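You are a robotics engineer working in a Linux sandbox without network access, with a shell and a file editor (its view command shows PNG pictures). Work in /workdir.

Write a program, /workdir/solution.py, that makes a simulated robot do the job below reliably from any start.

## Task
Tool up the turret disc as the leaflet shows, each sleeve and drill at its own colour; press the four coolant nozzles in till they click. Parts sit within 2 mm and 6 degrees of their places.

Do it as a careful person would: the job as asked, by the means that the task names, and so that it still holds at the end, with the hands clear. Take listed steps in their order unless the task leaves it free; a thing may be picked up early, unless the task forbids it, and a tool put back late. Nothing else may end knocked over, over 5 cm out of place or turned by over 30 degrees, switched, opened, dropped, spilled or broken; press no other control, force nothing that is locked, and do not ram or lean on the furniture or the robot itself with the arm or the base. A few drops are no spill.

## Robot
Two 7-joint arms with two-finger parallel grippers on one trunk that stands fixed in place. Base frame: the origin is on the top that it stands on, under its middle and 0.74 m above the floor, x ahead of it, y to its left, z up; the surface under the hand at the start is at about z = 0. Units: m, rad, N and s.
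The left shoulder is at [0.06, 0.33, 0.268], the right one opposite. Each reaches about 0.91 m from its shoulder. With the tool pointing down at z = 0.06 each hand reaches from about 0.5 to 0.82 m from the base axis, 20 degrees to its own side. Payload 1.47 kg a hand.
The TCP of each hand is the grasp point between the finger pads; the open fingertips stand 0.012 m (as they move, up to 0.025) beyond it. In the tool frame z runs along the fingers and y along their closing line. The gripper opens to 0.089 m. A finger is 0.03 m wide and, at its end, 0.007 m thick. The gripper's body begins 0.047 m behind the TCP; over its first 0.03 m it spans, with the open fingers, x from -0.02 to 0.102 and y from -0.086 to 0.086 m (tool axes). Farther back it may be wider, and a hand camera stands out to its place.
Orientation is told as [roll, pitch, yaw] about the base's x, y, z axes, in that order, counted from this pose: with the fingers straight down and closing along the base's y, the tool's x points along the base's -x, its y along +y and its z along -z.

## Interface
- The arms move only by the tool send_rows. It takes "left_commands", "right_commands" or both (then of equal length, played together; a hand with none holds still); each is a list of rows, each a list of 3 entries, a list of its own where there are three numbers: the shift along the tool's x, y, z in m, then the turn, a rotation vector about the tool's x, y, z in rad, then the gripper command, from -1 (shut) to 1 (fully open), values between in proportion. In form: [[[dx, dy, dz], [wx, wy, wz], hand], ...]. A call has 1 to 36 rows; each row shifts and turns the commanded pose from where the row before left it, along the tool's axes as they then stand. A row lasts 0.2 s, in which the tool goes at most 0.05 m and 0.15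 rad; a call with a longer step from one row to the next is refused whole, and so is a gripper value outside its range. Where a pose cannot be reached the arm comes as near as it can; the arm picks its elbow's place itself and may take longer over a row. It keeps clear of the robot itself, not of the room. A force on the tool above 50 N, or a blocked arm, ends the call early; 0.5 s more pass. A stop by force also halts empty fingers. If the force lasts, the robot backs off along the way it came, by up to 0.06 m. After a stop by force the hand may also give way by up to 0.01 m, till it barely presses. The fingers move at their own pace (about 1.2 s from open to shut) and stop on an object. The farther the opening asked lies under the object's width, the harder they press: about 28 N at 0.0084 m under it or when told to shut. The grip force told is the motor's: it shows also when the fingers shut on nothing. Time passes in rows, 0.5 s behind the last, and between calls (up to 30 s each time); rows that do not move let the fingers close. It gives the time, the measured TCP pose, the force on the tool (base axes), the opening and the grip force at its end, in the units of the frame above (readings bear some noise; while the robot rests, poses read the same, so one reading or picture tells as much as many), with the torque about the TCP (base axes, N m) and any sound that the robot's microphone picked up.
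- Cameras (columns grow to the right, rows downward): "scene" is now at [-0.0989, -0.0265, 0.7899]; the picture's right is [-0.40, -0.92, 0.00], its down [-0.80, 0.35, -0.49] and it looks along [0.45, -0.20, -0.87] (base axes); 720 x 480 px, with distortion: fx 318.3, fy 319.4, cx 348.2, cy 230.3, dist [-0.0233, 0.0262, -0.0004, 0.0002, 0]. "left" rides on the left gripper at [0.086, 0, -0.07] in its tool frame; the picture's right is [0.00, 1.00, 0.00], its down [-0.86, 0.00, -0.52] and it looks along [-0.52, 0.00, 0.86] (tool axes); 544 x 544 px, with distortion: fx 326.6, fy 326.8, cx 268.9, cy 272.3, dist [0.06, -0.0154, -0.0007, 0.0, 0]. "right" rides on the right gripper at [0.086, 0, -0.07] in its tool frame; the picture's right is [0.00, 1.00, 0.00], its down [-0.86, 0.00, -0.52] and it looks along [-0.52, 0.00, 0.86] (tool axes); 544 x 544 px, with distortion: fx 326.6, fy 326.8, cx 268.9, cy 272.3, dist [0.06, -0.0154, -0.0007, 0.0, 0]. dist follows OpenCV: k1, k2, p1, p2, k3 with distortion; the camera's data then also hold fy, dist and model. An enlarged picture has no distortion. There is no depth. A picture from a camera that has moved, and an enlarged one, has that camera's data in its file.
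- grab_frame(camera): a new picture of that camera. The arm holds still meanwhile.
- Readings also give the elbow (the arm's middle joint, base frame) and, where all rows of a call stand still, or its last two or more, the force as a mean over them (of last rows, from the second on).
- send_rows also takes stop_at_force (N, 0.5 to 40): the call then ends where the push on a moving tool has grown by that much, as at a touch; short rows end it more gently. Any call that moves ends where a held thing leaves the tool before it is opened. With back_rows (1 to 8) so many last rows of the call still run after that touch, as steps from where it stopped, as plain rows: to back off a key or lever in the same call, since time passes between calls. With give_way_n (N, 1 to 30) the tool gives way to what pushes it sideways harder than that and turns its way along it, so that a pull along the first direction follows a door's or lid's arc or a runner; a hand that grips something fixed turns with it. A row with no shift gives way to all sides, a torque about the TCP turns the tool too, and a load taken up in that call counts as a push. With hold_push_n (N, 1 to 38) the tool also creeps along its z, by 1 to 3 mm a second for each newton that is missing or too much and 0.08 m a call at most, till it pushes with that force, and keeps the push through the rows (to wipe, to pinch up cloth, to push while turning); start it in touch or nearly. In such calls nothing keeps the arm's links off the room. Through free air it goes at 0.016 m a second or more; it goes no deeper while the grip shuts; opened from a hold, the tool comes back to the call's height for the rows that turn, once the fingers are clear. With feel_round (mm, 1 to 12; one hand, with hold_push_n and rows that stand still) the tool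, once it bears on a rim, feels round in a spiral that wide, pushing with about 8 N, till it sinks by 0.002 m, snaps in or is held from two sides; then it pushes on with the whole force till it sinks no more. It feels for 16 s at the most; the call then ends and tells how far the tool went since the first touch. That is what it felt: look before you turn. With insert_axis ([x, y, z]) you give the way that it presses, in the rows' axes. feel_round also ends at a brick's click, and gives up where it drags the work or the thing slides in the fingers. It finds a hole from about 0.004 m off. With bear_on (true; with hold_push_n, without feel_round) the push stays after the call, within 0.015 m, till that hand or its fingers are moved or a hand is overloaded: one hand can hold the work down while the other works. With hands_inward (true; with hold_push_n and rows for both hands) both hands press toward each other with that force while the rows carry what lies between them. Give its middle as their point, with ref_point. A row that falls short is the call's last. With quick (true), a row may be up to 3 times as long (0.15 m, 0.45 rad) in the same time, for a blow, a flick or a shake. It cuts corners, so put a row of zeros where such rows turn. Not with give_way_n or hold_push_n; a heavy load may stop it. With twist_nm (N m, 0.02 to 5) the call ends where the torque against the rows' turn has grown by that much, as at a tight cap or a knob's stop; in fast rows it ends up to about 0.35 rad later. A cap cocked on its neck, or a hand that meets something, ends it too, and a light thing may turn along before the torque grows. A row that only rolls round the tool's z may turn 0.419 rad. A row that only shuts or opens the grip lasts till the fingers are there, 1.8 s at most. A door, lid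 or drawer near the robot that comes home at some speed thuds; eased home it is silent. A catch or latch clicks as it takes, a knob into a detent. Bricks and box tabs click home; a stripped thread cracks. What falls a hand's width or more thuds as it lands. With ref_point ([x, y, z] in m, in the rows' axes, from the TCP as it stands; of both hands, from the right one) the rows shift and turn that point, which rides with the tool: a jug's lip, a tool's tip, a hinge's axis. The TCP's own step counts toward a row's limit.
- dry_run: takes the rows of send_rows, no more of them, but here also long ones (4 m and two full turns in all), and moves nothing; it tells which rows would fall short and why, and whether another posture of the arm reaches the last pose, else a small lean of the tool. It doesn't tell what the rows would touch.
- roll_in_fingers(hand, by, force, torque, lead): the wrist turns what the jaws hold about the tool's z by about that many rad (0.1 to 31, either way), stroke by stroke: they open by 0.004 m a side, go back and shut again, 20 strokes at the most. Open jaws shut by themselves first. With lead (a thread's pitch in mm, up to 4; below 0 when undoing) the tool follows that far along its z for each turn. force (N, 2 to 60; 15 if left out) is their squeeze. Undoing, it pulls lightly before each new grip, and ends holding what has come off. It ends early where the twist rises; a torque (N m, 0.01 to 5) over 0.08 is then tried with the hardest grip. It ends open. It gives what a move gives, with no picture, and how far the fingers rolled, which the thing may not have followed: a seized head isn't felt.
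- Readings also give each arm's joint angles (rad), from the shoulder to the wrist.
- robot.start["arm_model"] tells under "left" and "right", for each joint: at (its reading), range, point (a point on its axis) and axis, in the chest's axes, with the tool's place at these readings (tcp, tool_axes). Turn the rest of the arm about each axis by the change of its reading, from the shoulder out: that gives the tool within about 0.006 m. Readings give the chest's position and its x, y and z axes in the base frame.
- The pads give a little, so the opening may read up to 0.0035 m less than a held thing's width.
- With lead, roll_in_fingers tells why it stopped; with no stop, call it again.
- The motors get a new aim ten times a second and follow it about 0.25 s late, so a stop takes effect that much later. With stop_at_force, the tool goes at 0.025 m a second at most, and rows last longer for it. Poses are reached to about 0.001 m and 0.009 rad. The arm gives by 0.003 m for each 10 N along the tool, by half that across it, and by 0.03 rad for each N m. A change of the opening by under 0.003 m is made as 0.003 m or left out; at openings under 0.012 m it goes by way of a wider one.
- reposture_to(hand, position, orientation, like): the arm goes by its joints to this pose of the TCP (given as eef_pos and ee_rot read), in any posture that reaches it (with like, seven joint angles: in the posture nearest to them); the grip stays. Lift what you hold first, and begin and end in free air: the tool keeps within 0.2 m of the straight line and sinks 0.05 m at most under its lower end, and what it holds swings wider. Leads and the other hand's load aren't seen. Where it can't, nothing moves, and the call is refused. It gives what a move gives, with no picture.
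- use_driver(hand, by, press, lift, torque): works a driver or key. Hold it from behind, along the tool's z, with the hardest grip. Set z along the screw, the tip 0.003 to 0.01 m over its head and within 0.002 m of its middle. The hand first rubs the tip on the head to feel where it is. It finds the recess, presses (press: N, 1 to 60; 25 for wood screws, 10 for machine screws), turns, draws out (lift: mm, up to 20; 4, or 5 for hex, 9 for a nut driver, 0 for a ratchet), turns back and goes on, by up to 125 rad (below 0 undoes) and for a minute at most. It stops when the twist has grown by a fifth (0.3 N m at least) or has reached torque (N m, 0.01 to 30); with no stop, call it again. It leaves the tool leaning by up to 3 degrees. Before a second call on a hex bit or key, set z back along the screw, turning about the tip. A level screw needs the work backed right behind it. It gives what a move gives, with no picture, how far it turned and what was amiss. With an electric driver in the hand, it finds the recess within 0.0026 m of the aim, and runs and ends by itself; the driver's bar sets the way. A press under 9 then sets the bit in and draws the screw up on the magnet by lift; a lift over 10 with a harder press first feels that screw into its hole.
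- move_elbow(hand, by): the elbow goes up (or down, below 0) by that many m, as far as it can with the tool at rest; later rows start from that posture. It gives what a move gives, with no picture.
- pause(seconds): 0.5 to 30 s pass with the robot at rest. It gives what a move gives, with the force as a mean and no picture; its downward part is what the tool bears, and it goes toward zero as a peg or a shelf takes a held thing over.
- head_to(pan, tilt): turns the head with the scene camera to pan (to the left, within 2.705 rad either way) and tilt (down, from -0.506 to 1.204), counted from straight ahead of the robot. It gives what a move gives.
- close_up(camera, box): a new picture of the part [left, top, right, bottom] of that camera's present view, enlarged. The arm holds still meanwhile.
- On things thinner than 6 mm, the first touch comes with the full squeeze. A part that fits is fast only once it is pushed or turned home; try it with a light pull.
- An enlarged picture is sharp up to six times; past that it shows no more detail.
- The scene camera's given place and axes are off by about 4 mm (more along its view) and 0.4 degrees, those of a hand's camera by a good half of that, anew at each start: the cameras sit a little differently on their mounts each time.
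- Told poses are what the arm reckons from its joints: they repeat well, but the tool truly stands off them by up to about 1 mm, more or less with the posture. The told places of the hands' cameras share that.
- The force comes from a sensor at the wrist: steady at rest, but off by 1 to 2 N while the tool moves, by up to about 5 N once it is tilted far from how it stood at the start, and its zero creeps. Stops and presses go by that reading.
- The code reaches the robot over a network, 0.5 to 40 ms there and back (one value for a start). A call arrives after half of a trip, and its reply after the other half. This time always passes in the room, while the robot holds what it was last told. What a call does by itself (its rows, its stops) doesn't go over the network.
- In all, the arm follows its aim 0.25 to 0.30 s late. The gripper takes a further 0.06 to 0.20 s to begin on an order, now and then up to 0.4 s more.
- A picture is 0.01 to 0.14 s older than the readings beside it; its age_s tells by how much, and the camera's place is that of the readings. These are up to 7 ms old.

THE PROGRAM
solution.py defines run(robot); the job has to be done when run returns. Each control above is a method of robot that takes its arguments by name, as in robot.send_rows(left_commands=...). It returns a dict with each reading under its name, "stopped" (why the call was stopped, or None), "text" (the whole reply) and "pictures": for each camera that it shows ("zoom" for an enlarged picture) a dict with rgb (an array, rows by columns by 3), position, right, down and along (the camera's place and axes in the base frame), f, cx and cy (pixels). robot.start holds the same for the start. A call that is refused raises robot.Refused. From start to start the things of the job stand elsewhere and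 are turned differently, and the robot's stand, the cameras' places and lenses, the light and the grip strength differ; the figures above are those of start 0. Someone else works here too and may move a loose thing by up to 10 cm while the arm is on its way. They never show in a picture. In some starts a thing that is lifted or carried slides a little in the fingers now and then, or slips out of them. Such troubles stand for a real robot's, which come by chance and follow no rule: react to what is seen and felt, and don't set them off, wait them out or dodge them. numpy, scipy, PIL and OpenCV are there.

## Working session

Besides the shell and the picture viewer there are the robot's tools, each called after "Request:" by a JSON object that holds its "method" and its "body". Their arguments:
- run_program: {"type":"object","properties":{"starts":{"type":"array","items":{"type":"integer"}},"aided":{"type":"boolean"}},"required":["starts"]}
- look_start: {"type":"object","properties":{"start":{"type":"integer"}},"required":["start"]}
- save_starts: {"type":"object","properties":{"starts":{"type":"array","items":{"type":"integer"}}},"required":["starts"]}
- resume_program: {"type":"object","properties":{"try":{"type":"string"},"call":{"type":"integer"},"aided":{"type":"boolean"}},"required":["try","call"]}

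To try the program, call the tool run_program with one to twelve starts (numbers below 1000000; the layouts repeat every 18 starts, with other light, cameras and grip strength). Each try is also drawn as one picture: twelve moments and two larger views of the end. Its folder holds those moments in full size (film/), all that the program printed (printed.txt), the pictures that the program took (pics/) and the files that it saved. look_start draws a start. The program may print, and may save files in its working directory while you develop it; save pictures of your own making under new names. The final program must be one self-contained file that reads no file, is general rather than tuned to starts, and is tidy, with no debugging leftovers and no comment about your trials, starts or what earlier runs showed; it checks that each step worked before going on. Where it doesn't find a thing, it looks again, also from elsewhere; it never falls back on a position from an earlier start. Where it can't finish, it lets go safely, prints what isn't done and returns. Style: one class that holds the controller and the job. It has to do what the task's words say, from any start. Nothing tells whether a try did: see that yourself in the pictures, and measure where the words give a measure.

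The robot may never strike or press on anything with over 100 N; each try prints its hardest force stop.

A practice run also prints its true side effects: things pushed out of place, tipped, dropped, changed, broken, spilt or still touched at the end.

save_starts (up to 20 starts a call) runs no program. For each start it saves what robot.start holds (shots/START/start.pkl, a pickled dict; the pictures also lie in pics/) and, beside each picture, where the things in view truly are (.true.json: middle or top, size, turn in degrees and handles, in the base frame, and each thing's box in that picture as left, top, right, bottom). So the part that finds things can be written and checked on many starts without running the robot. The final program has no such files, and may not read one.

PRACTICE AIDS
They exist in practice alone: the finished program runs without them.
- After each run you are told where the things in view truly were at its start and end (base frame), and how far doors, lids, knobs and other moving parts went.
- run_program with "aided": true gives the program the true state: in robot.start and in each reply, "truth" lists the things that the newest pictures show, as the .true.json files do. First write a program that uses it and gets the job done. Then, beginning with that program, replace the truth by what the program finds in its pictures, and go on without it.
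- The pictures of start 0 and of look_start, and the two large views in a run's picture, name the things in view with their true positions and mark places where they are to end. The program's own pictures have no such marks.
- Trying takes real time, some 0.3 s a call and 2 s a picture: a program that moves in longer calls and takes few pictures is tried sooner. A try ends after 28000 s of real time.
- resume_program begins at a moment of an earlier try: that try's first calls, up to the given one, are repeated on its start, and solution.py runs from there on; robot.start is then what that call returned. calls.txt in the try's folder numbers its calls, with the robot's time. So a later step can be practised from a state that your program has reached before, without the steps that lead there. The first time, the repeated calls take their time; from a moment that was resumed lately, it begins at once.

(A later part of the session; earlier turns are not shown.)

Request:
{"method": "run_program", "body": {"starts": [1,2,3,4,6,7,8,9,10,11,12,13]}}

```text
start 1: the program ran to its end; ended at 83 s after 58 calls; force stops 0; side effects: none; picture: runs/021_start1/film.png
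truly, at the start (base frame, m): black roughing holder middle [0.435, -0.278, 0.035], turned -47.0 degrees; gold threading holder middle [0.248, 0.052, 0.035], turned 122.0 degrees; orange blanking stopper middle [0.515, -0.182, 0.036], turned -47.0 degrees; boring holder middle [0.203, 0.007, 0.041], turned 122.0 degrees; boring holder middle [0.308, 0.073, 0.041], turned 122.0 degrees; boring holder middle [0.381, -0.311, 0.041], turned -47.0 degrees; boring holder middle [0.472, -0.227, 0.041], turned -47.0 degrees; green reducing sleeve middle [0.646, -0.304, 0.023], turned -36.0 degrees; machine reamer middle [0.02, 0.114, 0.063], turned -47.0 degrees; red reducing sleeve middle [0.679, -0.259, 0.023], turned -36.0 degrees; yellow reducing sleeve middle [0.712, -0.214, 0.023], turned -36.0 degrees; core drill middle [0.103, 0.19, 0.054], turned -47.0 degrees; blue reducing sleeve middle [0.613, -0.349, 0.023], turned -36.0 degrees; stub drill middle [0.144, 0.228, 0.059], turned -47.0 degrees; coolant nozzle middle [0.653, -0.379, 0.038], turned -36.0 degrees; coolant nozzle middle [0.686, -0.334, 0.038], turned -36.0 degrees
truly, at the end (base frame, m): black roughing holder middle [0.435, -0.278, 0.035], turned -47.0 degrees; gold threading holder middle [0.248, 0.052, 0.035], turned 122.0 degrees; orange blanking stopper middle [0.515, -0.182, 0.036], turned -47.0 degrees; boring holder middle [0.203, 0.007, 0.041], turned 122.0 degrees; boring holder middle [0.308, 0.073, 0.041], turned 122.0 degrees; boring holder middle [0.381, -0.311, 0.041], turned -47.0 degrees; boring holder middle [0.472, -0.227, 0.041], turned -47.0 degrees; green reducing sleeve middle [0.646, -0.304, 0.023], turned -36.0 degrees; machine reamer middle [0.02, 0.114, 0.063], turned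 -47.0 degrees; red reducing sleeve middle [0.679, -0.259, 0.023], turned -36.0 degrees; yellow reducing sleeve middle [0.712, -0.214, 0.023], turned -36.0 degrees; core drill middle [0.103, 0.19, 0.054], turned -47.0 degrees; blue reducing sleeve middle [0.613, -0.349, 0.023], turned -36.0 degrees; stub drill middle [0.144, 0.228, 0.059], turned -47.0 degrees; coolant nozzle middle [0.653, -0.379, 0.038], turned -36.0 degrees; coolant nozzle middle [0.686, -0.334, 0.038], turned -36.0 degrees
Not done: the camera could not be calibrated

start 2: the program ran to its end; ended at 731 s after 533 calls; force stops 1, the hardest at 50 N; side effects: none; picture: runs/021_start2/film.png
truly, at the start (base frame, m): black roughing holder middle [0.241, -0.395, 0.035], turned -115.0 degrees; silver finishing holder middle [0.162, 0.049, 0.035], turned 83.0 degrees; gold threading holder middle [0.285, 0.033, 0.035], turned 83.0 degrees; orange blanking stopper middle [0.359, -0.434, 0.036], turned -115.0 degrees; boring holder middle [0.222, 0.025, 0.041], turned 83.0 degrees; boring holder middle [0.345, 0.011, 0.041], turned 83.0 degrees; boring holder middle [0.19, -0.356, 0.041], turned -115.0 degrees; boring holder middle [0.302, -0.41, 0.041], turned -115.0 degrees; green reducing sleeve middle [0.377, -0.597, 0.023], turned -92.0 degrees; machine reamer middle [0.388, 0.139, 0.063], turned -90.0 degrees; red reducing sleeve middle [0.433, -0.599, 0.023], turned -92.0 degrees; spotting drill middle [0.444, 0.139, 0.049], turned -90.0 degrees; yellow reducing sleeve middle [0.489, -0.6, 0.023], turned -92.0 degrees; core drill middle [0.5, 0.139, 0.054], turned -90.0 degrees; blue reducing sleeve middle [0.321, -0.596, 0.023], turned -92.0 degrees; stub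 drill middle [0.556, 0.139, 0.059], turned -90.0 degrees
truly, at the end (base frame, m): black roughing holder middle [0.242, -0.22, 0.065], turned 180.0 degrees; silver finishing holder middle [0.35, -0.332, 0.065], turned -90.0 degrees; gold threading holder middle [0.35, -0.11, 0.065], turned 90.0 degrees; orange blanking stopper middle [0.442, -0.22, 0.066], turned 90.0 degrees; boring holder middle [0.283, -0.153, 0.071], turned 135.0 degrees; boring holder middle [0.283, -0.287, 0.071], turned -136.0 degrees; boring holder middle [0.417, -0.287, 0.071], turned -45.0 degrees; boring holder middle [0.417, -0.153, 0.071], turned 45.0 degrees; green reducing sleeve middle [0.414, -0.155, 0.101], turned -46.0 degrees; machine reamer middle [0.414, -0.155, 0.137], turned -105.0 degrees; red reducing sleeve middle [0.284, -0.285, 0.101], turned -45.0 degrees; spotting drill middle [0.284, -0.285, 0.123], turned -135.0 degrees; yellow reducing sleeve middle [0.285, -0.155, 0.101], turned -45.0 degrees; core drill middle [0.285, -0.155, 0.128], turned -105.0 degrees; blue reducing sleeve middle [0.416, -0.285, 0.101], turned -15.0 degrees; stub drill middle [0.416, -0.285, 0.133], turned -135.0 degrees

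start 3: the program ran to its end; ended at 336 s after 259 calls; force stops 1, the hardest at 50 N; side effects: none; picture: runs/021_start3/film.png
truly, at the start (base frame, m): black roughing holder middle [0.224, -0.438, 0.035], turned -79.0 degrees; gold threading holder middle [0.425, -0.042, 0.035], turned 88.0 degrees; orange blanking stopper middle [0.343, -0.399, 0.036], turned -79.0 degrees; boring holder middle [0.362, -0.055, 0.041], turned 88.0 degrees; boring holder middle [0.486, -0.059, 0.041], turned 88.0 degrees; boring holder middle [0.16, -0.437, 0.041], turned -79.0 degrees; boring holder middle [0.282, -0.413, 0.041], turned -79.0 degrees; green reducing sleeve middle [0.425, -0.568, 0.023], turned -107.0 degrees; machine reamer middle [0.37, 0.164, 0.063], turned -123.0 degrees; red reducing sleeve middle [0.479, -0.585, 0.023], turned -107.0 degrees; spotting drill middle [0.417, 0.134, 0.049], turned -123.0 degrees; yellow reducing sleeve middle [0.532, -0.601, 0.023], turned -107.0 degrees; core drill middle [0.464, 0.103, 0.054], turned -123.0 degrees; blue reducing sleeve middle [0.372, -0.551, 0.023], turned -107.0 degrees; stub drill middle [0.511, 0.072, 0.059], turned -123.0 degrees; coolant nozzle middle [0.357, -0.599, 0.038], turned -107.0 degrees
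truly, at the end (base frame, m): black roughing holder middle [0.224, -0.438, 0.035], turned -79.0 degrees; silver finishing holder middle [0.35, -0.332, 0.065], turned -90.0 degrees; gold threading holder middle [0.35, -0.11, 0.066], turned 90.0 degrees; boring holder middle [0.362, -0.055, 0.041], turned 88.0 degrees; boring holder middle [0.486, -0.059, 0.041], turned 88.0 degrees; boring holder middle [0.16, -0.437, 0.041], turned -79.0 degrees; boring holder middle [0.282, -0.413, 0.041], turned -79.0 degrees; machine reamer middle [0.37, 0.164, 0.063], turned -123.0 degrees; spotting drill middle [0.417, 0.134, 0.049], turned -123.0 degrees; core drill middle [0.464, 0.103, 0.054], turned -123.0 degrees; stub drill middle [0.511, 0.072, 0.059], turned -123.0 degrees; right holder carrier middle [0.251, -0.416, 0.02], turned -79.0 degrees; sleeve block middle [0.445, -0.599, 0.014], turned -107.0 degrees; left holder carrier middle [0.393, -0.059, 0.02], turned -92.0 degrees
Not done: the fingers met something at the black holder

start 4: the program ran to its end; ended at 687 s after 527 calls; force stops 1, the hardest at 50 N; side effects: none; picture: runs/021_start4/film.png
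truly, at the start (base frame, m): black roughing holder middle [0.243, -0.447, 0.035], turned -71.0 degrees; gold threading holder middle [0.34, 0.014, 0.035], turned 98.0 degrees; orange blanking stopper middle [0.355, -0.392, 0.036], turned -71.0 degrees; boring holder middle [0.403, 0.008, 0.041], turned 98.0 degrees; boring holder middle [0.18, -0.455, 0.041], turned -71.0 degrees; boring holder middle [0.297, -0.415, 0.041], turned -71.0 degrees; green reducing sleeve middle [0.342, -0.585, 0.023], turned -81.0 degrees; machine reamer middle [0.401, 0.112, 0.063], turned -81.0 degrees; red reducing sleeve middle [0.397, -0.576, 0.023], turned -81.0 degrees; spotting drill middle [0.456, 0.12, 0.049], turned -81.0 degrees; yellow reducing sleeve middle [0.453, -0.568, 0.023], turned -81.0 degrees; core drill middle [0.512, 0.129, 0.054], turned -81.0 degrees; blue reducing sleeve middle [0.287, -0.593, 0.023], turned -81.0 degrees; stub drill middle [0.567, 0.138, 0.059], turned -81.0 degrees; coolant nozzle middle [0.294, -0.642, 0.038], turned -81.0 degrees; coolant nozzle middle [0.35, -0.634, 0.038], turned -81.0 degrees
truly, at the end (base frame, m): black roughing holder middle [0.242, -0.22, 0.065], turned 180.0 degrees; silver finishing holder middle [0.35, -0.332, 0.065], turned -90.0 degrees; gold threading holder middle [0.35, -0.11, 0.065], turned 90.0 degrees; orange blanking stopper middle [0.442, -0.22, 0.066], turned -90.0 degrees; boring holder middle [0.283, -0.153, 0.071], turned 135.0 degrees; boring holder middle [0.283, -0.287, 0.071], turned -134.0 degrees; boring holder middle [0.417, -0.287, 0.071], turned -45.0 degrees; boring holder middle [0.417, -0.153, 0.071], turned 44.0 degrees; green reducing sleeve middle [0.414, -0.155, 0.101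], turned -14.0 degrees; machine reamer middle [0.414, -0.155, 0.137], turned -105.0 degrees; red reducing sleeve middle [0.286, -0.285, 0.101], turned -45.0 degrees; spotting drill middle [0.286, -0.285, 0.123], turned -105.0 degrees; yellow reducing sleeve middle [0.286, -0.155, 0.101], turned -15.0 degrees; core drill middle [0.286, -0.155, 0.128], turned -75.0 degrees; blue reducing sleeve middle [0.416, -0.285, 0.101], turned -15.0 degrees; stub drill middle [0.415, -0.286, 0.133], turned -105.0 degrees

start 6: the program ran to its end; ended at 714 s after 560 calls; force stops 0; side effects: none; picture: runs/021_start6/film.png
truly, at the start (base frame, m): black roughing holder middle [0.304, -0.407, 0.035], turned -111.0 degrees; gold threading holder middle [0.353, 0.001, 0.035], turned 101.0 degrees; boring holder middle [0.295, -0.025, 0.041], turned 101.0 degrees; boring holder middle [0.417, -0.002, 0.041], turned 101.0 degrees; boring holder middle [0.25, -0.373, 0.041], turned -111.0 degrees; boring holder middle [0.366, -0.417, 0.041], turned -111.0 degrees; green reducing sleeve middle [0.25, -0.585, 0.023], turned -119.0 degrees; red reducing sleeve middle [0.299, -0.612, 0.023], turned -119.0 degrees; spotting drill middle [0.361, 0.122, 0.049], turned -93.0 degrees; yellow reducing sleeve middle [0.348, -0.64, 0.023], turned -119.0 degrees; core drill middle [0.417, 0.119, 0.054], turned -93.0 degrees; blue reducing sleeve middle [0.201, -0.558, 0.023], turned -119.0 degrees; stub drill middle [0.473, 0.115, 0.059], turned -93.0 degrees; coolant nozzle middle [0.177, -0.601, 0.038], turned -119.0 degrees; coolant nozzle middle [0.226, -0.629, 0.038], turned -119.0 degrees; coolant nozzle middle [0.275, -0.656, 0.038], turned -119.0 degrees
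truly, at the end (base frame, m): black roughing holder middle [0.242, -0.22, 0.065], turned 180.0 degrees; silver finishing holder middle [0.35, -0.332, 0.065], turned -90.0 degrees; gold threading holder middle [0.35, -0.11, 0.065], turned 90.0 degrees; orange blanking stopper middle [0.442, -0.22, 0.067], turned -90.0 degrees; boring holder middle [0.283, -0.153, 0.071], turned 135.0 degrees; boring holder middle [0.283, -0.287, 0.071], turned -135.0 degrees; boring holder middle [0.417, -0.287, 0.071], turned -46.0 degrees; boring holder middle [0.417, -0.153, 0.071], turned 45.0 degrees; green reducing sleeve middle [0.415, -0.155, 0.101], turned -45.0 degrees; machine reamer middle [0.415, -0.155, 0.137], turned -135.0 degrees; red reducing sleeve middle [0.285, -0.285, 0.101], turned 15.0 degrees; spotting drill middle [0.285, -0.285, 0.123], turned -135.0 degrees; yellow reducing sleeve middle [0.285, -0.155, 0.101], turned -45.0 degrees; core drill middle [0.285, -0.155, 0.128], turned -105.0 degrees; blue reducing sleeve middle [0.416, -0.285, 0.101], turned -45.0 degrees; stub drill middle [0.416, -0.285, 0.133], turned -135.0 degrees

start 7: the program ran to its end; ended at 263 s after 209 calls; force stops 0; side effects: none; picture: runs/021_start7/film.png
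truly, at the start (base frame, m): black roughing holder middle [0.335, -0.445, 0.035], turned -103.0 degrees; gold threading holder middle [0.315, -0.027, 0.035], turned 109.0 degrees; orange blanking stopper middle [0.459, -0.456, 0.036], turned -103.0 degrees; boring holder middle [0.379, -0.021, 0.041], turned 109.0 degrees; boring holder middle [0.277, -0.419, 0.041], turned -103.0 degrees; boring holder middle [0.398, -0.446, 0.041], turned -103.0 degrees; green reducing sleeve middle [0.398, -0.601, 0.023], turned -66.0 degrees; red reducing sleeve middle [0.449, -0.578, 0.023], turned -66.0 degrees; yellow reducing sleeve middle [0.5, -0.555, 0.023], turned -66.0 degrees; blue reducing sleeve middle [0.347, -0.624, 0.023], turned -66.0 degrees; stub drill middle [0.338, 0.135, 0.059], turned -74.0 degrees; coolant nozzle middle [0.368, -0.67, 0.038], turned -66.0 degrees; coolant nozzle middle [0.419, -0.647, 0.038], turned -66.0 degrees; coolant nozzle middle [0.47, -0.624, 0.038], turned -66.0 degrees; coolant nozzle middle [0.521, -0.601, 0.038], turned -66.0 degrees; leaflet middle [0.628, -0.131, 0.133], turned -90.0 degrees
truly, at the end (base frame, m): black roughing holder middle [0.335, -0.445, 0.035], turned -103.0 degrees; gold threading holder middle [0.315, -0.027, 0.035], turned 109.0 degrees; boring holder middle [0.379, -0.021, 0.041], turned 109.0 degrees; boring holder middle [0.277, -0.419, 0.041], turned -103.0 degrees; boring holder middle [0.398, -0.446, 0.041], turned -103.0 degrees; green reducing sleeve middle [0.398, -0.601, 0.023], turned -66.0 degrees; red reducing sleeve middle [0.449, -0.578, 0.023], turned -66.0 degrees; stub drill middle [0.338, 0.135, 0.059], turned -74.0 degrees; coolant nozzle middle [0.313, -0.257, 0.088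], turned -15.0 degrees; coolant nozzle middle [0.313, -0.183, 0.088], turned 15.0 degrees; coolant nozzle middle [0.387, -0.258, 0.088], turned -15.0 degrees; coolant nozzle middle [0.395, -0.2, 0.086], turned 19.0 degrees; left holder carrier middle [0.292, -0.054, 0.02], turned -71.0 degrees; leaflet middle [0.628, -0.131, 0.133], turned -90.0 degrees; right holder carrier middle [0.369, -0.436, 0.02], turned -103.0 degrees; drill block middle [0.257, 0.112, 0.017], turned -74.0 degrees
Not done: the nozzle does not sit right

start 8: the program ran to its end; ended at 677 s after 522 calls; force stops 1, the hardest at 50 N; side effects: none; picture: runs/021_start8/film.png
truly, at the start (base frame, m): black roughing holder middle [0.326, -0.426, 0.035], turned -95.0 degrees; silver finishing holder middle [0.259, -0.025, 0.035], turned 85.0 degrees; gold threading holder middle [0.382, -0.038, 0.035], turned 85.0 degrees; orange blanking stopper middle [0.451, -0.422, 0.036], turned -95.0 degrees; boring holder middle [0.319, -0.048, 0.041], turned 85.0 degrees; boring holder middle [0.443, -0.058, 0.041], turned 85.0 degrees; boring holder middle [0.265, -0.407, 0.041], turned -95.0 degrees; boring holder middle [0.389, -0.419, 0.041], turned -95.0 degrees; green reducing sleeve middle [0.434, -0.578, 0.023], turned -124.0 degrees; machine reamer middle [0.272, 0.11, 0.063], turned -92.0 degrees; red reducing sleeve middle [0.481, -0.609, 0.023], turned -124.0 degrees; spotting drill middle [0.328, 0.109, 0.049], turned -92.0 degrees; yellow reducing sleeve middle [0.528, -0.641, 0.023], turned -124.0 degrees; core drill middle [0.384, 0.107, 0.054], turned -92.0 degrees; blue reducing sleeve middle [0.388, -0.547, 0.023], turned -124.0 degrees; stub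 drill middle [0.44, 0.105, 0.059], turned -92.0 degrees
truly, at the end (base frame, m): black roughing holder middle [0.242, -0.22, 0.065], turned -180.0 degrees; silver finishing holder middle [0.35, -0.332, 0.065], turned -90.0 degrees; gold threading holder middle [0.35, -0.11, 0.065], turned 90.0 degrees; orange blanking stopper middle [0.442, -0.22, 0.067], turned -90.0 degrees; boring holder middle [0.283, -0.153, 0.071], turned 135.0 degrees; boring holder middle [0.283, -0.287, 0.071], turned -135.0 degrees; boring holder middle [0.417, -0.287, 0.071], turned -45.0 degrees; boring holder middle [0.417, -0.153, 0.071], turned 45.0 degrees; green reducing sleeve middle [0.415, -0.155, 0.101], turned -77.0 degrees; machine reamer middle [0.415, -0.155, 0.137], turned -135.0 degrees; red reducing sleeve middle [0.285, -0.285, 0.101], turned -75.0 degrees; spotting drill middle [0.285, -0.285, 0.123], turned -135.0 degrees; yellow reducing sleeve middle [0.286, -0.155, 0.101], turned -76.0 degrees; core drill middle [0.286, -0.155, 0.128], turned -105.0 degrees; blue reducing sleeve middle [0.416, -0.285, 0.101], turned -76.0 degrees; stub drill middle [0.416, -0.286, 0.133], turned -135.0 degrees

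start 9: the program ran to its end; ended at 682 s after 519 calls; force stops 0; side effects: none; picture: runs/021_start9/film.png
truly, at the start (base frame, m): black roughing holder middle [0.223, -0.46, 0.035], turned -97.0 degrees; gold threading holder middle [0.348, 0.02, 0.035], turned 96.0 degrees; orange blanking stopper middle [0.348, -0.459, 0.036], turned -97.0 degrees; boring holder middle [0.411, 0.012, 0.041], turned 96.0 degrees; boring holder middle [0.164, -0.439, 0.041], turned -97.0 degrees; boring holder middle [0.287, -0.454, 0.041], turned -97.0 degrees; green reducing sleeve middle [0.307, -0.593, 0.023], turned -82.0 degrees; machine reamer middle [0.368, 0.124, 0.063], turned -69.0 degrees; red reducing sleeve middle [0.362, -0.586, 0.023], turned -82.0 degrees; spotting drill middle [0.421, 0.145, 0.049], turned -69.0 degrees; yellow reducing sleeve middle [0.418, -0.578, 0.023], turned -82.0 degrees; core drill middle [0.473, 0.165, 0.054], turned -69.0 degrees; blue reducing sleeve middle [0.251, -0.601, 0.023], turned -82.0 degrees; stub drill middle [0.525, 0.186, 0.059], turned -69.0 degrees; coolant nozzle middle [0.258, -0.65, 0.038], turned -82.0 degrees; coolant nozzle middle [0.313, -0.643, 0.038], turned -82.0 degrees
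truly, at the end (base frame, m): black roughing holder middle [0.242, -0.22, 0.065], turned 180.0 degrees; silver finishing holder middle [0.35, -0.332, 0.065], turned -90.0 degrees; gold threading holder middle [0.35, -0.11, 0.065], turned 90.0 degrees; orange blanking stopper middle [0.442, -0.22, 0.066], turned -90.0 degrees; boring holder middle [0.283, -0.153, 0.071], turned 135.0 degrees; boring holder middle [0.283, -0.287, 0.071], turned -135.0 degrees; boring holder middle [0.417, -0.287, 0.071], turned -45.0 degrees; boring holder middle [0.417, -0.153, 0.071], turned 45.0 degrees; green reducing sleeve middle [0.415, -0.155, 0.101], turned -15.0 degrees; machine reamer middle [0.415, -0.155, 0.137], turned -106.0 degrees; red reducing sleeve middle [0.285, -0.285, 0.101], turned -49.0 degrees; spotting drill middle [0.285, -0.284, 0.123], turned -105.0 degrees; yellow reducing sleeve middle [0.285, -0.155, 0.101], turned -15.0 degrees; core drill middle [0.285, -0.154, 0.128], turned -84.0 degrees; stub drill middle [0.415, -0.285, 0.133], turned -117.0 degrees; coolant nozzle middle [0.312, -0.258, 0.088], turned -12.0 degrees
DROP blue drill [ 0.001 -0.     0.172]

start 10: the program ran to its end; ended at 428 s after 343 calls; force stops 2, the hardest at 50 N; side effects: turret boring2 is still touched; picture: runs/021_start10/film.png
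truly, at the start (base frame, m): black roughing holder middle [0.321, -0.432, 0.035], turned -76.0 degrees; gold threading holder middle [0.404, -0.037, 0.035], turned 88.0 degrees; orange blanking stopper middle [0.437, -0.386, 0.036], turned -76.0 degrees; boring holder middle [0.341, -0.05, 0.041], turned 88.0 degrees; boring holder middle [0.465, -0.054, 0.041], turned 88.0 degrees; boring holder middle [0.257, -0.435, 0.041], turned -76.0 degrees; boring holder middle [0.377, -0.405, 0.041], turned -76.0 degrees; green reducing sleeve middle [0.308, -0.594, 0.023], turned -109.0 degrees; machine reamer middle [0.375, 0.078, 0.063], turned -89.0 degrees; red reducing sleeve middle [0.361, -0.613, 0.023], turned -109.0 degrees; spotting drill middle [0.431, 0.08, 0.049], turned -89.0 degrees; yellow reducing sleeve middle [0.414, -0.631, 0.023], turned -109.0 degrees; core drill middle [0.487, 0.081, 0.054], turned -89.0 degrees; blue reducing sleeve middle [0.256, -0.576, 0.023], turned -109.0 degrees; stub drill middle [0.543, 0.082, 0.059], turned -89.0 degrees; coolant nozzle middle [0.239, -0.623, 0.038], turned -109.0 degrees
truly, at the end (base frame, m): black roughing holder middle [0.242, -0.22, 0.065], turned -180.0 degrees; silver finishing holder middle [0.35, -0.332, 0.065], turned -90.0 degrees; gold threading holder middle [0.35, -0.11, 0.065], turned 90.0 degrees; boring holder middle [0.279, -0.149, 0.138], turned 136.0 degrees; boring holder middle [0.283, -0.287, 0.071], turned -134.0 degrees; boring holder middle [0.257, -0.435, 0.041], turned -76.0 degrees; boring holder middle [0.377, -0.405, 0.041], turned -76.0 degrees; green reducing sleeve middle [0.308, -0.594, 0.023], turned -109.0 degrees; machine reamer middle [0.375, 0.078, 0.063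], turned -89.0 degrees; spotting drill middle [0.431, 0.08, 0.049], turned -89.0 degrees; core drill middle [0.487, 0.081, 0.054], turned -89.0 degrees; stub drill middle [0.543, 0.082, 0.059], turned -89.0 degrees; coolant nozzle middle [0.388, -0.257, 0.088], turned -45.0 degrees; left holder carrier middle [0.37, -0.047, 0.02], turned -94.0 degrees; right holder carrier middle [0.347, -0.409, 0.02], turned -76.0 degrees; drill block middle [0.459, 0.08, 0.017], turned -89.0 degrees
Not done: the boring holder does not go in

start 11: the program ran to its end; ended at 520 s after 403 calls; force stops 1, the hardest at 50 N; side effects: none; picture: runs/021_start11/film.png
truly, at the start (base frame, m): black roughing holder middle [0.255, -0.455, 0.035], turned -99.0 degrees; gold threading holder middle [0.284, -0.003, 0.035], turned 89.0 degrees; boring holder middle [0.221, -0.018, 0.041], turned 89.0 degrees; boring holder middle [0.345, -0.019, 0.041], turned 89.0 degrees; boring holder middle [0.196, -0.432, 0.041], turned -99.0 degrees; boring holder middle [0.318, -0.452, 0.041], turned -99.0 degrees; green reducing sleeve middle [0.299, -0.607, 0.023], turned -79.0 degrees; red reducing sleeve middle [0.354, -0.597, 0.023], turned -79.0 degrees; spotting drill middle [0.357, 0.147, 0.049], turned -55.0 degrees; yellow reducing sleeve middle [0.409, -0.586, 0.023], turned -79.0 degrees; core drill middle [0.403, 0.179, 0.054], turned -55.0 degrees; blue reducing sleeve middle [0.244, -0.617, 0.023], turned -79.0 degrees; stub drill middle [0.449, 0.211, 0.059], turned -55.0 degrees; coolant nozzle middle [0.253, -0.666, 0.038], turned -79.0 degrees; coolant nozzle middle [0.308, -0.656, 0.038], turned -79.0 degrees; coolant nozzle middle [0.363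, -0.646, 0.038], turned -79.0 degrees
truly, at the end (base frame, m): black roughing holder middle [0.242, -0.22, 0.065], turned 180.0 degrees; silver finishing holder middle [0.35, -0.332, 0.065], turned -90.0 degrees; gold threading holder middle [0.35, -0.11, 0.065], turned 90.0 degrees; boring holder middle [0.283, -0.153, 0.071], turned 135.0 degrees; boring holder middle [0.283, -0.287, 0.071], turned -135.0 degrees; boring holder middle [0.417, -0.288, 0.071], turned -47.0 degrees; boring holder middle [0.417, -0.153, 0.071], turned 45.0 degrees; green reducing sleeve middle [0.299, -0.607, 0.023], turned -79.0 degrees; machine reamer middle [0.311, 0.115, 0.063], turned -55.0 degrees; spotting drill middle [0.357, 0.147, 0.049], turned -55.0 degrees; yellow reducing sleeve middle [0.414, -0.587, 0.035], turned -83.0 degrees; core drill middle [0.403, 0.179, 0.054], turned -55.0 degrees; stub drill middle [0.449, 0.211, 0.059], turned -55.0 degrees; sleeve block middle [0.331, -0.625, 0.014], turned -79.0 degrees; right holder carrier middle [0.288, -0.443, 0.02], turned -99.0 degrees; anti-seize tub middle [0.67, -0.74, 0.03], turned -90.0 degrees
DROP silver holder [-0.    -0.     0.094]
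DROP yellow sleeve [0.001 0.    0.086]
Not done: the yellow sleeve is not where it was

start 12: the program ran to its end; ended at 712 s after 534 calls; force stops 1, the hardest at 50 N; side effects: none; picture: runs/021_start12/film.png
truly, at the start (base frame, m): black roughing holder middle [0.333, -0.425, 0.035], turned -107.0 degrees; silver finishing holder middle [0.238, -0.023, 0.035], turned 86.0 degrees; gold threading holder middle [0.362, -0.033, 0.035], turned 86.0 degrees; boring holder middle [0.299, -0.044, 0.041], turned 86.0 degrees; boring holder middle [0.423, -0.051, 0.041], turned 86.0 degrees; boring holder middle [0.278, -0.395, 0.041], turned -107.0 degrees; boring holder middle [0.396, -0.431, 0.041], turned -107.0 degrees; green reducing sleeve middle [0.261, -0.569, 0.023], turned -91.0 degrees; machine reamer middle [0.353, 0.136, 0.063], turned -102.0 degrees; red reducing sleeve middle [0.317, -0.57, 0.023], turned -91.0 degrees; spotting drill middle [0.408, 0.124, 0.049], turned -102.0 degrees; yellow reducing sleeve middle [0.373, -0.571, 0.023], turned -91.0 degrees; core drill middle [0.463, 0.112, 0.054], turned -102.0 degrees; blue reducing sleeve middle [0.205, -0.568, 0.023], turned -91.0 degrees; stub drill middle [0.517, 0.1, 0.059], turned -102.0 degrees; coolant nozzle middle [0.204, -0.618, 0.038], turned -91.0 degrees
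truly, at the end (base frame, m): black roughing holder middle [0.242, -0.22, 0.065], turned 180.0 degrees; silver finishing holder middle [0.35, -0.332, 0.065], turned -90.0 degrees; gold threading holder middle [0.35, -0.11, 0.065], turned 90.0 degrees; orange blanking stopper middle [0.442, -0.22, 0.066], turned -90.0 degrees; boring holder middle [0.283, -0.153, 0.071], turned 135.0 degrees; boring holder middle [0.283, -0.287, 0.071], turned -134.0 degrees; boring holder middle [0.417, -0.287, 0.071], turned -46.0 degrees; boring holder middle [0.417, -0.153, 0.071], turned 45.0 degrees; green reducing sleeve middle [0.415, -0.155, 0.101], turned -15.0 degrees; machine reamer middle [0.414, -0.155, 0.137], turned -135.0 degrees; red reducing sleeve middle [0.285, -0.285, 0.101], turned -45.0 degrees; spotting drill middle [0.285, -0.285, 0.123], turned -135.0 degrees; yellow reducing sleeve middle [0.285, -0.155, 0.101], turned -15.0 degrees; core drill middle [0.286, -0.155, 0.128], turned -105.0 degrees; stub drill middle [0.416, -0.285, 0.133], turned -135.0 degrees; coolant nozzle middle [0.313, -0.257, 0.088], turned -15.0 degrees

start 13: the program ran to its end; ended at 436 s after 347 calls; force stops 0; side effects: none; picture: runs/021_start13/film.png
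truly, at the start (base frame, m): black roughing holder middle [0.273, -0.43, 0.035], turned -78.0 degrees; gold threading holder middle [0.265, -0.02, 0.035], turned 112.0 degrees; orange blanking stopper middle [0.39, -0.389, 0.036], turned -78.0 degrees; boring holder middle [0.328, -0.011, 0.041], turned 112.0 degrees; boring holder middle [0.209, -0.431, 0.041], turned -78.0 degrees; boring holder middle [0.33, -0.405, 0.041], turned -78.0 degrees; green reducing sleeve middle [0.355, -0.568, 0.023], turned -96.0 degrees; machine reamer middle [0.328, 0.134, 0.063], turned -84.0 degrees; red reducing sleeve middle [0.411, -0.574, 0.023], turned -96.0 degrees; spotting drill middle [0.384, 0.139, 0.049], turned -84.0 degrees; yellow reducing sleeve middle [0.467, -0.58, 0.023], turned -96.0 degrees; core drill middle [0.44, 0.145, 0.054], turned -84.0 degrees; blue reducing sleeve middle [0.3, -0.562, 0.023], turned -96.0 degrees; stub drill middle [0.495, 0.15, 0.059], turned -84.0 degrees; coolant nozzle middle [0.294, -0.612, 0.038], turned -96.0 degrees; coolant nozzle middle [0.35, -0.618, 0.038], turned -96.0 degrees
truly, at the end (base frame, m): black roughing holder middle [0.242, -0.22, 0.065], turned -180.0 degrees; silver finishing holder middle [0.35, -0.332, 0.065], turned -90.0 degrees; gold threading holder middle [0.35, -0.11, 0.065], turned 90.0 degrees; boring holder middle [0.282, -0.287, 0.071], turned -137.0 degrees; boring holder middle [0.209, -0.431, 0.041], turned -78.0 degrees; boring holder middle [0.33, -0.405, 0.041], turned -78.0 degrees; machine reamer middle [0.328, 0.134, 0.063], turned -84.0 degrees; spotting drill middle [0.384, 0.139, 0.049], turned -84.0 degrees; core drill middle [0.44, 0.145, 0.054], turned -84.0 degrees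; stub drill middle [0.495, 0.15, 0.059], turned -84.0 degrees; right holder carrier middle [0.299, -0.408, 0.02], turned -78.0 degrees; sleeve block middle [0.381, -0.595, 0.014], turned -96.0 degrees; left holder carrier middle [0.243, -0.048, 0.02], turned -68.0 degrees
DROP boring holder [0.001 0.    0.106]
DROP boring holder [ 0.001 -0.001  0.075]
Not done: the fingers met something at the boring holder
```

```bash
cd /workdir; ./lg 021_start1/ 2>/dev/null | tail -3; grep -v "spot\|colours" runs/021_start1/log.txt | cut -c1-260; echo; ./lg 021_start3 | tail -8; echo;  ./lg 021_start7 | tail -36
```

```text
/workdir/runs/021_start1/states
[63s c24 v10] leaflet 0.6882566499393606 [ 0.524  0.096  0.     0.     0.    -0.748]
[74s c27 v11] fit disc 1899 0.8 [  4.94  -5.46   0.71   0.2    0.15 -51.19]
[82s c30 v12] fit disc 1669 0.83 [ 1.43  4.45 -0.31  0.95 -0.69  1.54]
[82s c31 v12] left hand would fall short: row 2, 3, 4 (row 2: the arm would meet the other arm; short by 0.0 m and 0.087 rad; another posture of the arm reaches the last pose)
[82s c32 v12] left hand would fall short: row 2, 3, 4 (row 2: the arm would meet the other arm; short by 0.0 m and 0.087 rad; another posture of the arm reaches the last pose)
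[82s c33 v12] left hand would fall short: row 1, 2, 3, 4 (row 1: the arm would meet the other arm; short by 0.029 m and 0.0 rad; another posture of the arm reaches the last pose)
[82s c34 v12] left hand would fall short: row 1, 2, 3, 4 (row 1: the arm would meet the other arm; short by 0.029 m and 0.0 rad; another posture of the arm reaches the last pose)
[82s c35 v12] left hand would fall short: row 9, 10, 11, 12, 13, 14, 15, 16, 17 (row 9: the arm would meet the other arm; short by 0.0 m and 0.122 rad; another posture of the arm reaches the last pose)
[82s c36 v12] left hand would fall short: row 9, 10, 11, 12, 13, 14, 15, 16, 17 (row 9: the arm would meet the other arm; short by 0.0 m and 0.122 rad; another posture of the arm reaches the last pose)
[82s c37 v12] left hand would fall short: row 1, 9, 10, 11, 12, 13, 14, 15, 16, 17, 18 (row 1: the arm would meet the other arm; short by 0.029 m and 0.0 rad; another posture of the arm reaches the last pose)
[82s c38 v12] left hand would fall short: row 1, 9, 10, 11, 12, 13, 14, 15, 16, 17, 18 (row 1: the arm would meet the other arm; short by 0.029 m and 0.0 rad; another posture of the arm reaches the last pose)
[82s c39 v12] left hand would fall short: row 9, 10, 11, 12, 13, 14, 15, 16, 17, 18, 19, 20, 21, 22, 23, 24, 25, 26, 27, 28, 29 (row 9: the arm would meet the other arm; short by 0.0 m and 0.14 rad; another posture of the arm reaches the last pose)
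[82s c40 v12] left hand would fall short: row 9, 10, 11, 12, 13, 14, 15, 16, 17, 18, 19, 20, 21, 22, 23, 24, 25, 26, 27, 28, 29 (row 9: the arm would meet the other arm; short by 0.0 m and 0.14 rad; another posture of the arm reaches the last pose)
[82s c41 v12] left hand would fall short: row 1, 9, 10, 11, 12, 13, 14, 15, 16, 17, 18, 19, 20, 21, 22, 23, 24, 25, 26, 27, 28, 29, 30 (row 1: the arm would meet the other arm; short by 0.029 m and 0.0 rad; another posture of the arm reaches the last pose)
[82s c42 v12] left hand would fall short: row 1, 9, 10, 11, 12, 13, 14, 15, 16, 17, 18, 19, 20, 21, 22, 23, 24, 25, 26, 27, 28, 29, 30 (row 1: the arm would meet the other arm; short by 0.029 m and 0.0 rad; another posture of the arm reaches the last pose)
[82s c43 v12] left hand would fall short: row 8, 9, 10, 11, 12, 13, 14, 15, 16, 17, 18, 19, 20, 21, 22, 23, 24, 25, 26, 27, 28, 29, 30, 31, 32, 33, 34, 35 (row 8: the arm would meet the other arm; short by 0.0 m and 0.14 rad; another posture of the arm reaches
[82s c44 v12] left hand would fall short: row 8, 9, 10, 11, 12, 13, 14, 15, 16, 17, 18, 19, 20, 21, 22, 23, 24, 25, 26, 27, 28, 29, 30, 31, 32, 33, 34, 35 (row 8: the arm would meet the other arm; short by 0.0 m and 0.14 rad; another posture of the arm reaches
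[82s c45 v12] left hand would fall short: row 1, 7, 8, 9, 10, 11, 12, 13, 14, 15, 16, 17, 18, 19, 20, 21, 22, 23, 24, 25, 26, 27, 28, 29, 30, 31, 32, 33, 34, 35 (row 1: the arm would meet the other arm; short by 0.029 m and 0.0 rad; another posture of the arm 
[82s c46 v12] left hand would fall short: row 1, 7, 8, 9, 10, 11, 12, 13, 14, 15, 16, 17, 18, 19, 20, 21, 22, 23, 24, 25, 26, 27, 28, 29, 30, 31, 32, 33, 34, 35 (row 1: the arm would meet the other arm; short by 0.029 m and 0.0 rad; another posture of the arm 
[82s c47 v12] left hand would fall short: row 8, 9, 10, 11, 12, 13, 14, 15, 16, 17, 18, 19, 20, 21, 22, 23, 24, 25, 26, 27, 28, 29, 30, 31, 32, 33, 34, 35 (row 8: the arm would meet the other arm; short by 0.0 m and 0.14 rad; another posture of the arm reaches
[82s c48 v12] left hand would fall short: row 8, 9, 10, 11, 12, 13, 14, 15, 16, 17, 18, 19, 20, 21, 22, 23, 24, 25, 26, 27, 28, 29, 30, 31, 32, 33, 34, 35 (row 8: the arm would meet the other arm; short by 0.0 m and 0.14 rad; another posture of the arm reaches
[82s c49 v12] left hand would fall short: row 1, 7, 8, 9, 10, 11, 12, 13, 14, 15, 16, 17, 18, 19, 20, 21, 22, 23, 24, 25, 26, 27, 28, 29, 30, 31, 32, 33, 34, 35 (row 1: the arm would meet the other arm; short by 0.029 m and 0.0 rad; another posture of the arm 
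[82s c50 v12] left hand would fall short: row 1, 7, 8, 9, 10, 11, 12, 13, 14, 15, 16, 17, 18, 19, 20, 21, 22, 23, 24, 25, 26, 27, 28, 29, 30, 31, 32, 33, 34, 35 (row 1: the arm would meet the other arm; short by 0.029 m and 0.0 rad; another posture of the arm 
[82s c51 v12] left hand would fall short: row 10, 11, 12, 13, 14, 15, 16, 17, 18, 19, 20, 21, 22, 23, 24, 25, 26 (row 10: the arm would meet the other arm; short by 0.0 m and 0.14 rad; no clear posture reaches the last pose from here; it does with the tool tur
[82s c52 v12] left hand would fall short: row 10, 11, 12, 13, 14, 15, 16, 17, 18, 19, 20, 21, 22, 23, 24, 25, 26 (row 10: the arm would meet the other arm; short by 0.0 m and 0.14 rad; no clear posture reaches the last pose from here; it does with the tool tur
[82s c53 v12] left hand would fall short: row 1, 10, 11, 12, 13, 14, 15, 16, 17, 18, 19, 20, 21, 22, 23, 24, 25, 26, 27 (row 1: the arm would meet the other arm; short by 0.029 m and 0.0 rad; no clear posture reaches the last pose from here; it does with the t
[82s c54 v12] left hand would fall short: row 1, 10, 11, 12, 13, 14, 15, 16, 17, 18, 19, 20, 21, 22, 23, 24, 25, 26, 27 (row 1: the arm would meet the other arm; short by 0.029 m and 0.0 rad; no clear posture reaches the last pose from here; it does with the t
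[82s c55 v12] left hand would fall short: row 9, 10, 11, 12, 13, 14 (row 9: the arm would meet the other arm; short by 0.0 m and 0.122 rad; no clear posture reaches the last pose from here; it does with the tool turned by [-0.506, 0.157, 0.0] rad about the bas
[82s c56 v12] left hand would fall short: row 9, 10, 11, 12, 13, 14 (row 9: the arm would meet the other arm; short by 0.0 m and 0.122 rad; no clear posture reaches the last pose from here; it does with the tool turned by [-0.506, 0.157, 0.0] rad about the bas
[82s c57 v12] left hand would fall short: row 1, 9, 10, 11, 12, 13, 14, 15 (row 1: the arm would meet the other arm; short by 0.029 m and 0.0 rad; no clear posture reaches the last pose from here; it does with the tool turned by [-0.506, 0.157, 0.0] rad about 
[82s c58 v12] left hand would fall short: row 1, 9, 10, 11, 12, 13, 14, 15 (row 1: the arm would meet the other arm; short by 0.029 m and 0.0 rad; no clear posture reaches the last pose from here; it does with the tool turned by [-0.506, 0.157, 0.0] rad about 
[82s c58 v12] real time 130.70427989959717 cpu 23.50504789

[330s c253 v44] fit disc 917 0.59 [ 0.14  0.17  0.03  4.22  2.94 -4.22]
[330s c253 v44] fit silver holder 270 0.68 [-0.08 -0.09 -0.35 -0.32 -6.99  4.09]
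[330s c253 v44] sits 0.68 [-0.1 -0.1 -0.3 -0.3 -7.   4.1]
[330s c254 v44] ===== black holder right [-0.52  0.19  0.07  2.28  0.  ] [0.51 0.23 0.1  5.78 0.  ]
[333s c257 v45] fit orange carrier 644 0.7 [ 0.32 -0.25  0.7  -0.99 -5.31  0.14]
[333s c257 v45] fit black holder 270 0.67 [-0.22  0.13 -0.   -0.   -0.   -7.96]
[336s c259 v45] down out of reach [ 0.1 -0.2 -0.3] [ -0.77  -0.17 -22.39  -2.    -0.     1.48]
[336s c259 v45] real time 383.1632342338562 cpu 23.302993006

[227s c173 v30] press [ 0.8  0.6 -5.3] [0.2 0.8 9.1] False
[228s c174 v30] press [ 1.1  0.7 -5.4] [ 0.9  1.1 14. ] False
[229s c175 v30] press [ 1.3  0.8 -5.5] [ 1.1  2.4 16.8] False
[230s c176 v30] press [ 1.8  1.  -5.7] [ 2.1  1.8 19.7] False
[231s c177 v30] press [ 2.5  1.3 -6.1] [ 3.1  1.9 22.7] False
[232s c178 v30] press [ 2.8  1.1 -6.2] [ 3.6  2.7 25.8] False
[232s c179 v30] press [ 2.9  1.8 -6.3] [ 6.   2.5 27.8] False
[233s c180 v30] press [ 4.1  2.7 -6.7] [ 7.   4.2 29.9] False
[234s c181 v30] press [ 4.   2.6 -6.8] [ 6.   5.8 34.5] False
[235s c182 v30] press [ 3.9  2.7 -6.9] [ 5.5  4.2 38.5] False
[236s c183 v30] press [ 3.7  2.6 -6.9] [ 6.3  6.  41.5] False
[237s c184 v30] press [ 3.6  2.9 -7. ] [ 5.8  4.3 45.5] False
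[239s c185 v30] pushed False [-0.54  4.92 12.11  1.99 -4.   -3.87]
[241s c188 v31] fit disc 689 0.63 [ 0.23  0.13 -0.03  0.31  1.47 -0.48]
[241s c188 v31] fit nozzle 166 0.3 [-0.41 -0.5   0.44  9.04  6.3   0.  ]
[241s c188 v31] sits 0.3 [-0.4 -0.5  5.8  9.   6.3 -0. ]
[246s c191 v31] lower None [-0.3  0.  -0.4] [-0.28 -0.11  5.67  4.   -2.   -1.68]
[247s c192 v31] press [-0.6 -0.4 -1.9] [0.  0.8 0.3] False
[248s c193 v31] press [-0.6 -0.3 -4. ] [0.  1.1 0.3] False
[249s c194 v31] press [ 0.4  0.4 -5.6] [0.3 0.9 1.4] False
[250s c195 v31] press [ 0.5  0.4 -5.6] [-0.5  2.1  6.3] False
[251s c196 v31] press [ 0.4  0.4 -5.7] [-0.1  1.   9.9] False
[252s c197 v31] press [ 0.3  0.4 -5.8] [-0.1  0.  13.8] False
[253s c198 v31] press [ 0.6  0.6 -5.8] [-0.8 -0.1 17.5] False
[254s c199 v31] press [ 0.1  0.5 -5.9] [-0.8  0.  20.3] False
[254s c200 v31] press [ 0.8  0.7 -5.9] [-1.4  1.1 25.5] False
[255s c201 v31] press [ 0.7  0.7 -6. ] [-1.3  0.  29.3] False
[256s c202 v31] press [ 0.8  0.8 -6. ] [-1.7  1.  32.9] False
[257s c203 v31] press [-0.4  0.5 -5.9] [-1.3  1.6 36.7] False
[258s c204 v31] press [-0.5  0.5 -6. ] [-1.9  1.3 40.9] False
[259s c205 v31] press [-0.3  0.6 -6. ] [-3.2  1.  45.1] False
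[261s c206 v31] pushed False [-0.14  0.59 11.17  2.   -3.   -1.68]
[263s c209 v32] fit disc 677 0.66 [-0.1  -0.01  0.01  1.47  1.5   0.34]
[263s c209 v32] fit nozzle 164 0.27 [-0.51 -1.12 -2.62  2.35 -9.39  0.  ]
[263s c209 v32] sits 0.27 [-0.5 -1.1  3.2  2.3 -9.4  0. ]
[263s c209 v32] real time 296.87395548820496 cpu 17.274343663
```

```bash
cd /workdir && ./lg 021_start10 | tail -52 | cut -c1-150; grep -h "DROP" runs/021*/log.txt | cut -c1-250
```

```text
[404s c320 v59] fit boring holder 347 0.13 [  1.49  -0.07   2.63  -0.01 -48.68 -17.59]
[404s c320 v59] fit boring holder 358 0.1 [-0.03 -0.09  2.64 -0.06 47.18 25.83]
[404s c320 v59] fit boring holder 292 0.21 [ -0.01  -0.08  -1.47  -0.17  58.05 -15.18]
[404s c320 v59] held 0.21 [ 0. -0.  0. -0. -0. -0.]
[404s c320 v59] proud 35.2
[407s c322 v60] fit disc 235 0.69 [-0.17 -0.06  0.17 -0.98  1.   -1.1 ]
[407s c323 v61] fit boring holder 323 0.19 [-1.8  -0.04 -0.81 -0.16 18.66 -6.62]
[407s c323 v61] fit boring holder 325 0.19 [ -0.16   0.22  -3.3   -0.34  22.88 -28.78]
[407s c323 v61] fit boring holder 327 0.2 [  2.71  -0.13  -1.07  -0.2  -26.58  -7.12]
[407s c323 v61] fit boring holder 328 0.17 [ -1.88  -0.15  -1.26   0.31 -25.77  -9.71]
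[407s c323 v61] fit boring holder 348 0.15 [  1.5    0.16   2.64  -0.04 -48.58 -27.03]
[407s c323 v61] fit boring holder 365 0.13 [ 0.54  0.11  2.45  0.01 38.61 -1.27]
[407s c323 v61] fit boring holder 290 0.2 [ 0.35 -0.03 -1.93  0.05 54.23  0.81]
[407s c323 v61] held 0.19 [ 0. -0.  0. -0.  0. -0.]
[410s c325 v61] lower stopped in row 7 (ri [-0.3 -0.3 -2.4] [ -0.29   0.14 -34.81   1.    -2.01  -4.01]
[412s c326 v61] press [ 0.  -0.2  0. ] [0.8 1.5 4.4] False
[412s c327 v61] press [-0.2 -0.1  0. ] [ 1.4 -0.3  8.7] False
[413s c328 v61] press [-0.2 -0.2  0. ] [ 1.2 -0.7 12.4] False
[414s c329 v61] press [-0.1 -0.5 -0.1] [ 1.4 -0.9 15.8] False
[416s c331 v62] fit boring holder 322 0.19 [-2.24 -0.13 -0.06  0.26 42.94 -4.71]
[416s c331 v62] fit boring holder 322 0.15 [ -0.24  -0.07   3.09  -0.08 -22.39  32.12]
[416s c331 v62] fit boring holder 326 0.25 [  2.91   0.01  -1.23   0.19 -26.22 -19.68]
[416s c331 v62] fit boring holder 327 0.19 [ -0.25  -0.17  -2.51   0.06 -29.94   6.16]
[416s c331 v62] fit boring holder 347 0.14 [  2.1    0.01   1.57  -0.21 -43.15 -14.12]
[416s c331 v62] fit boring holder 355 0.1 [  1.63  -0.06   0.87  -0.26  30.57 -34.7 ]
[416s c331 v62] fit boring holder 290 0.19 [ 0.28 -0.01 -1.94  0.19 59.56 -0.58]
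[416s c331 v62] held 0.2 [ 0.  0.  0.  0.  0. -0.]
[416s c331 v62] proud 34.8
[418s c333 v63] fit disc 235 0.65 [ 0.19  0.09 -0.37 -1.13  0.79 -1.23]
[418s c334 v64] fit boring holder 323 0.19 [-1.85 -0.08 -0.94  0.08 26.72 -6.62]
[418s c334 v64] fit boring holder 326 0.21 [ -0.48   0.22  -3.13  -0.11  41.53 -26.58]
[418s c334 v64] fit boring holder 327 0.22 [  2.58  -0.15  -0.99  -0.38 -22.29  -1.  ]
[418s c334 v64] fit boring holder 327 0.18 [ -1.3   -0.19  -1.64   0.31 -32.45  -4.92]
[418s c334 v64] fit boring holder 344 0.16 [  2.29  -0.04   1.29  -0.19 -44.77 -23.56]
[418s c334 v64] fit boring holder 358 0.12 [ 1.23  0.14  1.38  0.21 41.89  3.08]
[418s c334 v64] fit boring holder 290 0.21 [ 0.58  0.13 -2.3   0.16 57.36 17.54]
[418s c334 v64] held 0.19 [ 0.  0.  0. -0.  0.  0.]
[421s c336 v64] lower stopped in row 5 (ri [-0.5 -0.4 -2.8] [  0.16  -0.12 -35.58   2.    -1.01  -4.01]
[422s c337 v64] press [ 0.  -0.3  0. ] [0.8 1.3 4.3] False
[423s c338 v64] press [ 0.2 -0.5  0. ] [0.3 0.9 9. ] False
[424s c339 v64] press [ 0.  -0.5  0. ] [ 0.9  0.  12.9] False
[425s c340 v64] press [ 0.4 -0.6 -0.5] [ 0.7 -1.6 16.9] False
[426s c342 v65] fit boring holder 321 0.18 [-2.34  0.03 -0.47  0.06 36.37 -6.34]
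[426s c342 v65] fit boring holder 320 0.15 [-0.28  0.19  2.81 -0.11  6.94 25.04]
[426s c342 v65] fit boring holder 325 0.25 [  2.75  -0.08  -1.04  -0.15 -28.04 -27.29]
[426s c342 v65] fit boring holder 327 0.2 [ -1.59  -0.23  -1.66   0.28 -16.43   9.9 ]
[426s c342 v65] fit boring holder 348 0.16 [  1.61  -0.33   2.29  -0.   -23.59 -21.31]
[426s c342 v65] fit boring holder 355 0.13 [ 0.15 -0.2   1.57 -0.07 36.51  5.74]
[426s c342 v65] fit boring holder 289 0.24 [ -0.32  -0.13  -1.81   0.32  55.42 -16.96]
[426s c342 v65] held 0.2 [-0. -0.  0. -0.  0.  0.]
[426s c342 v65] proud 35.1
[428s c343 v65] real time 492.4816870689392 cpu 29.781172881
[336s c266 v42] DROP silver holder tool [ 0.1593 -0.0202  0.1334] home [ 0.15969428 -0.01974727  0.03973253] stopped in row 8 (right hand): the held thing left the tool; the commanded pose is now the measured one
[517s c398 v72] DROP yellow sleeve tool [ 0.4105 -0.5858  0.1137] home [ 0.40985913 -0.58609714  0.02746485] stopped in row 8 (right hand): the held thing left the tool; the commanded pose is now the measured one
[371s c293 v50] DROP boring holder tool [ 0.3302 -0.0134  0.1455] home [ 0.32937199 -0.01354115  0.03913004] stopped in row 7 (right hand): the held thing left the tool; the commanded pose is now the measured one
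[408s c323 v56] DROP boring holder tool [ 0.215  -0.0603  0.1139] home [ 0.21440377 -0.0597747   0.03907897] stopped in row 6 (right hand): the held thing left the tool; the commanded pose is now the measured one
[616s c467 v91] DROP blue drill tool [0.5249 0.1857 0.1786] home [0.52439816 0.18609178 0.00702076] stopped in row 8 (right hand): the held thing left the tool; the commanded pose is now the measured one
```

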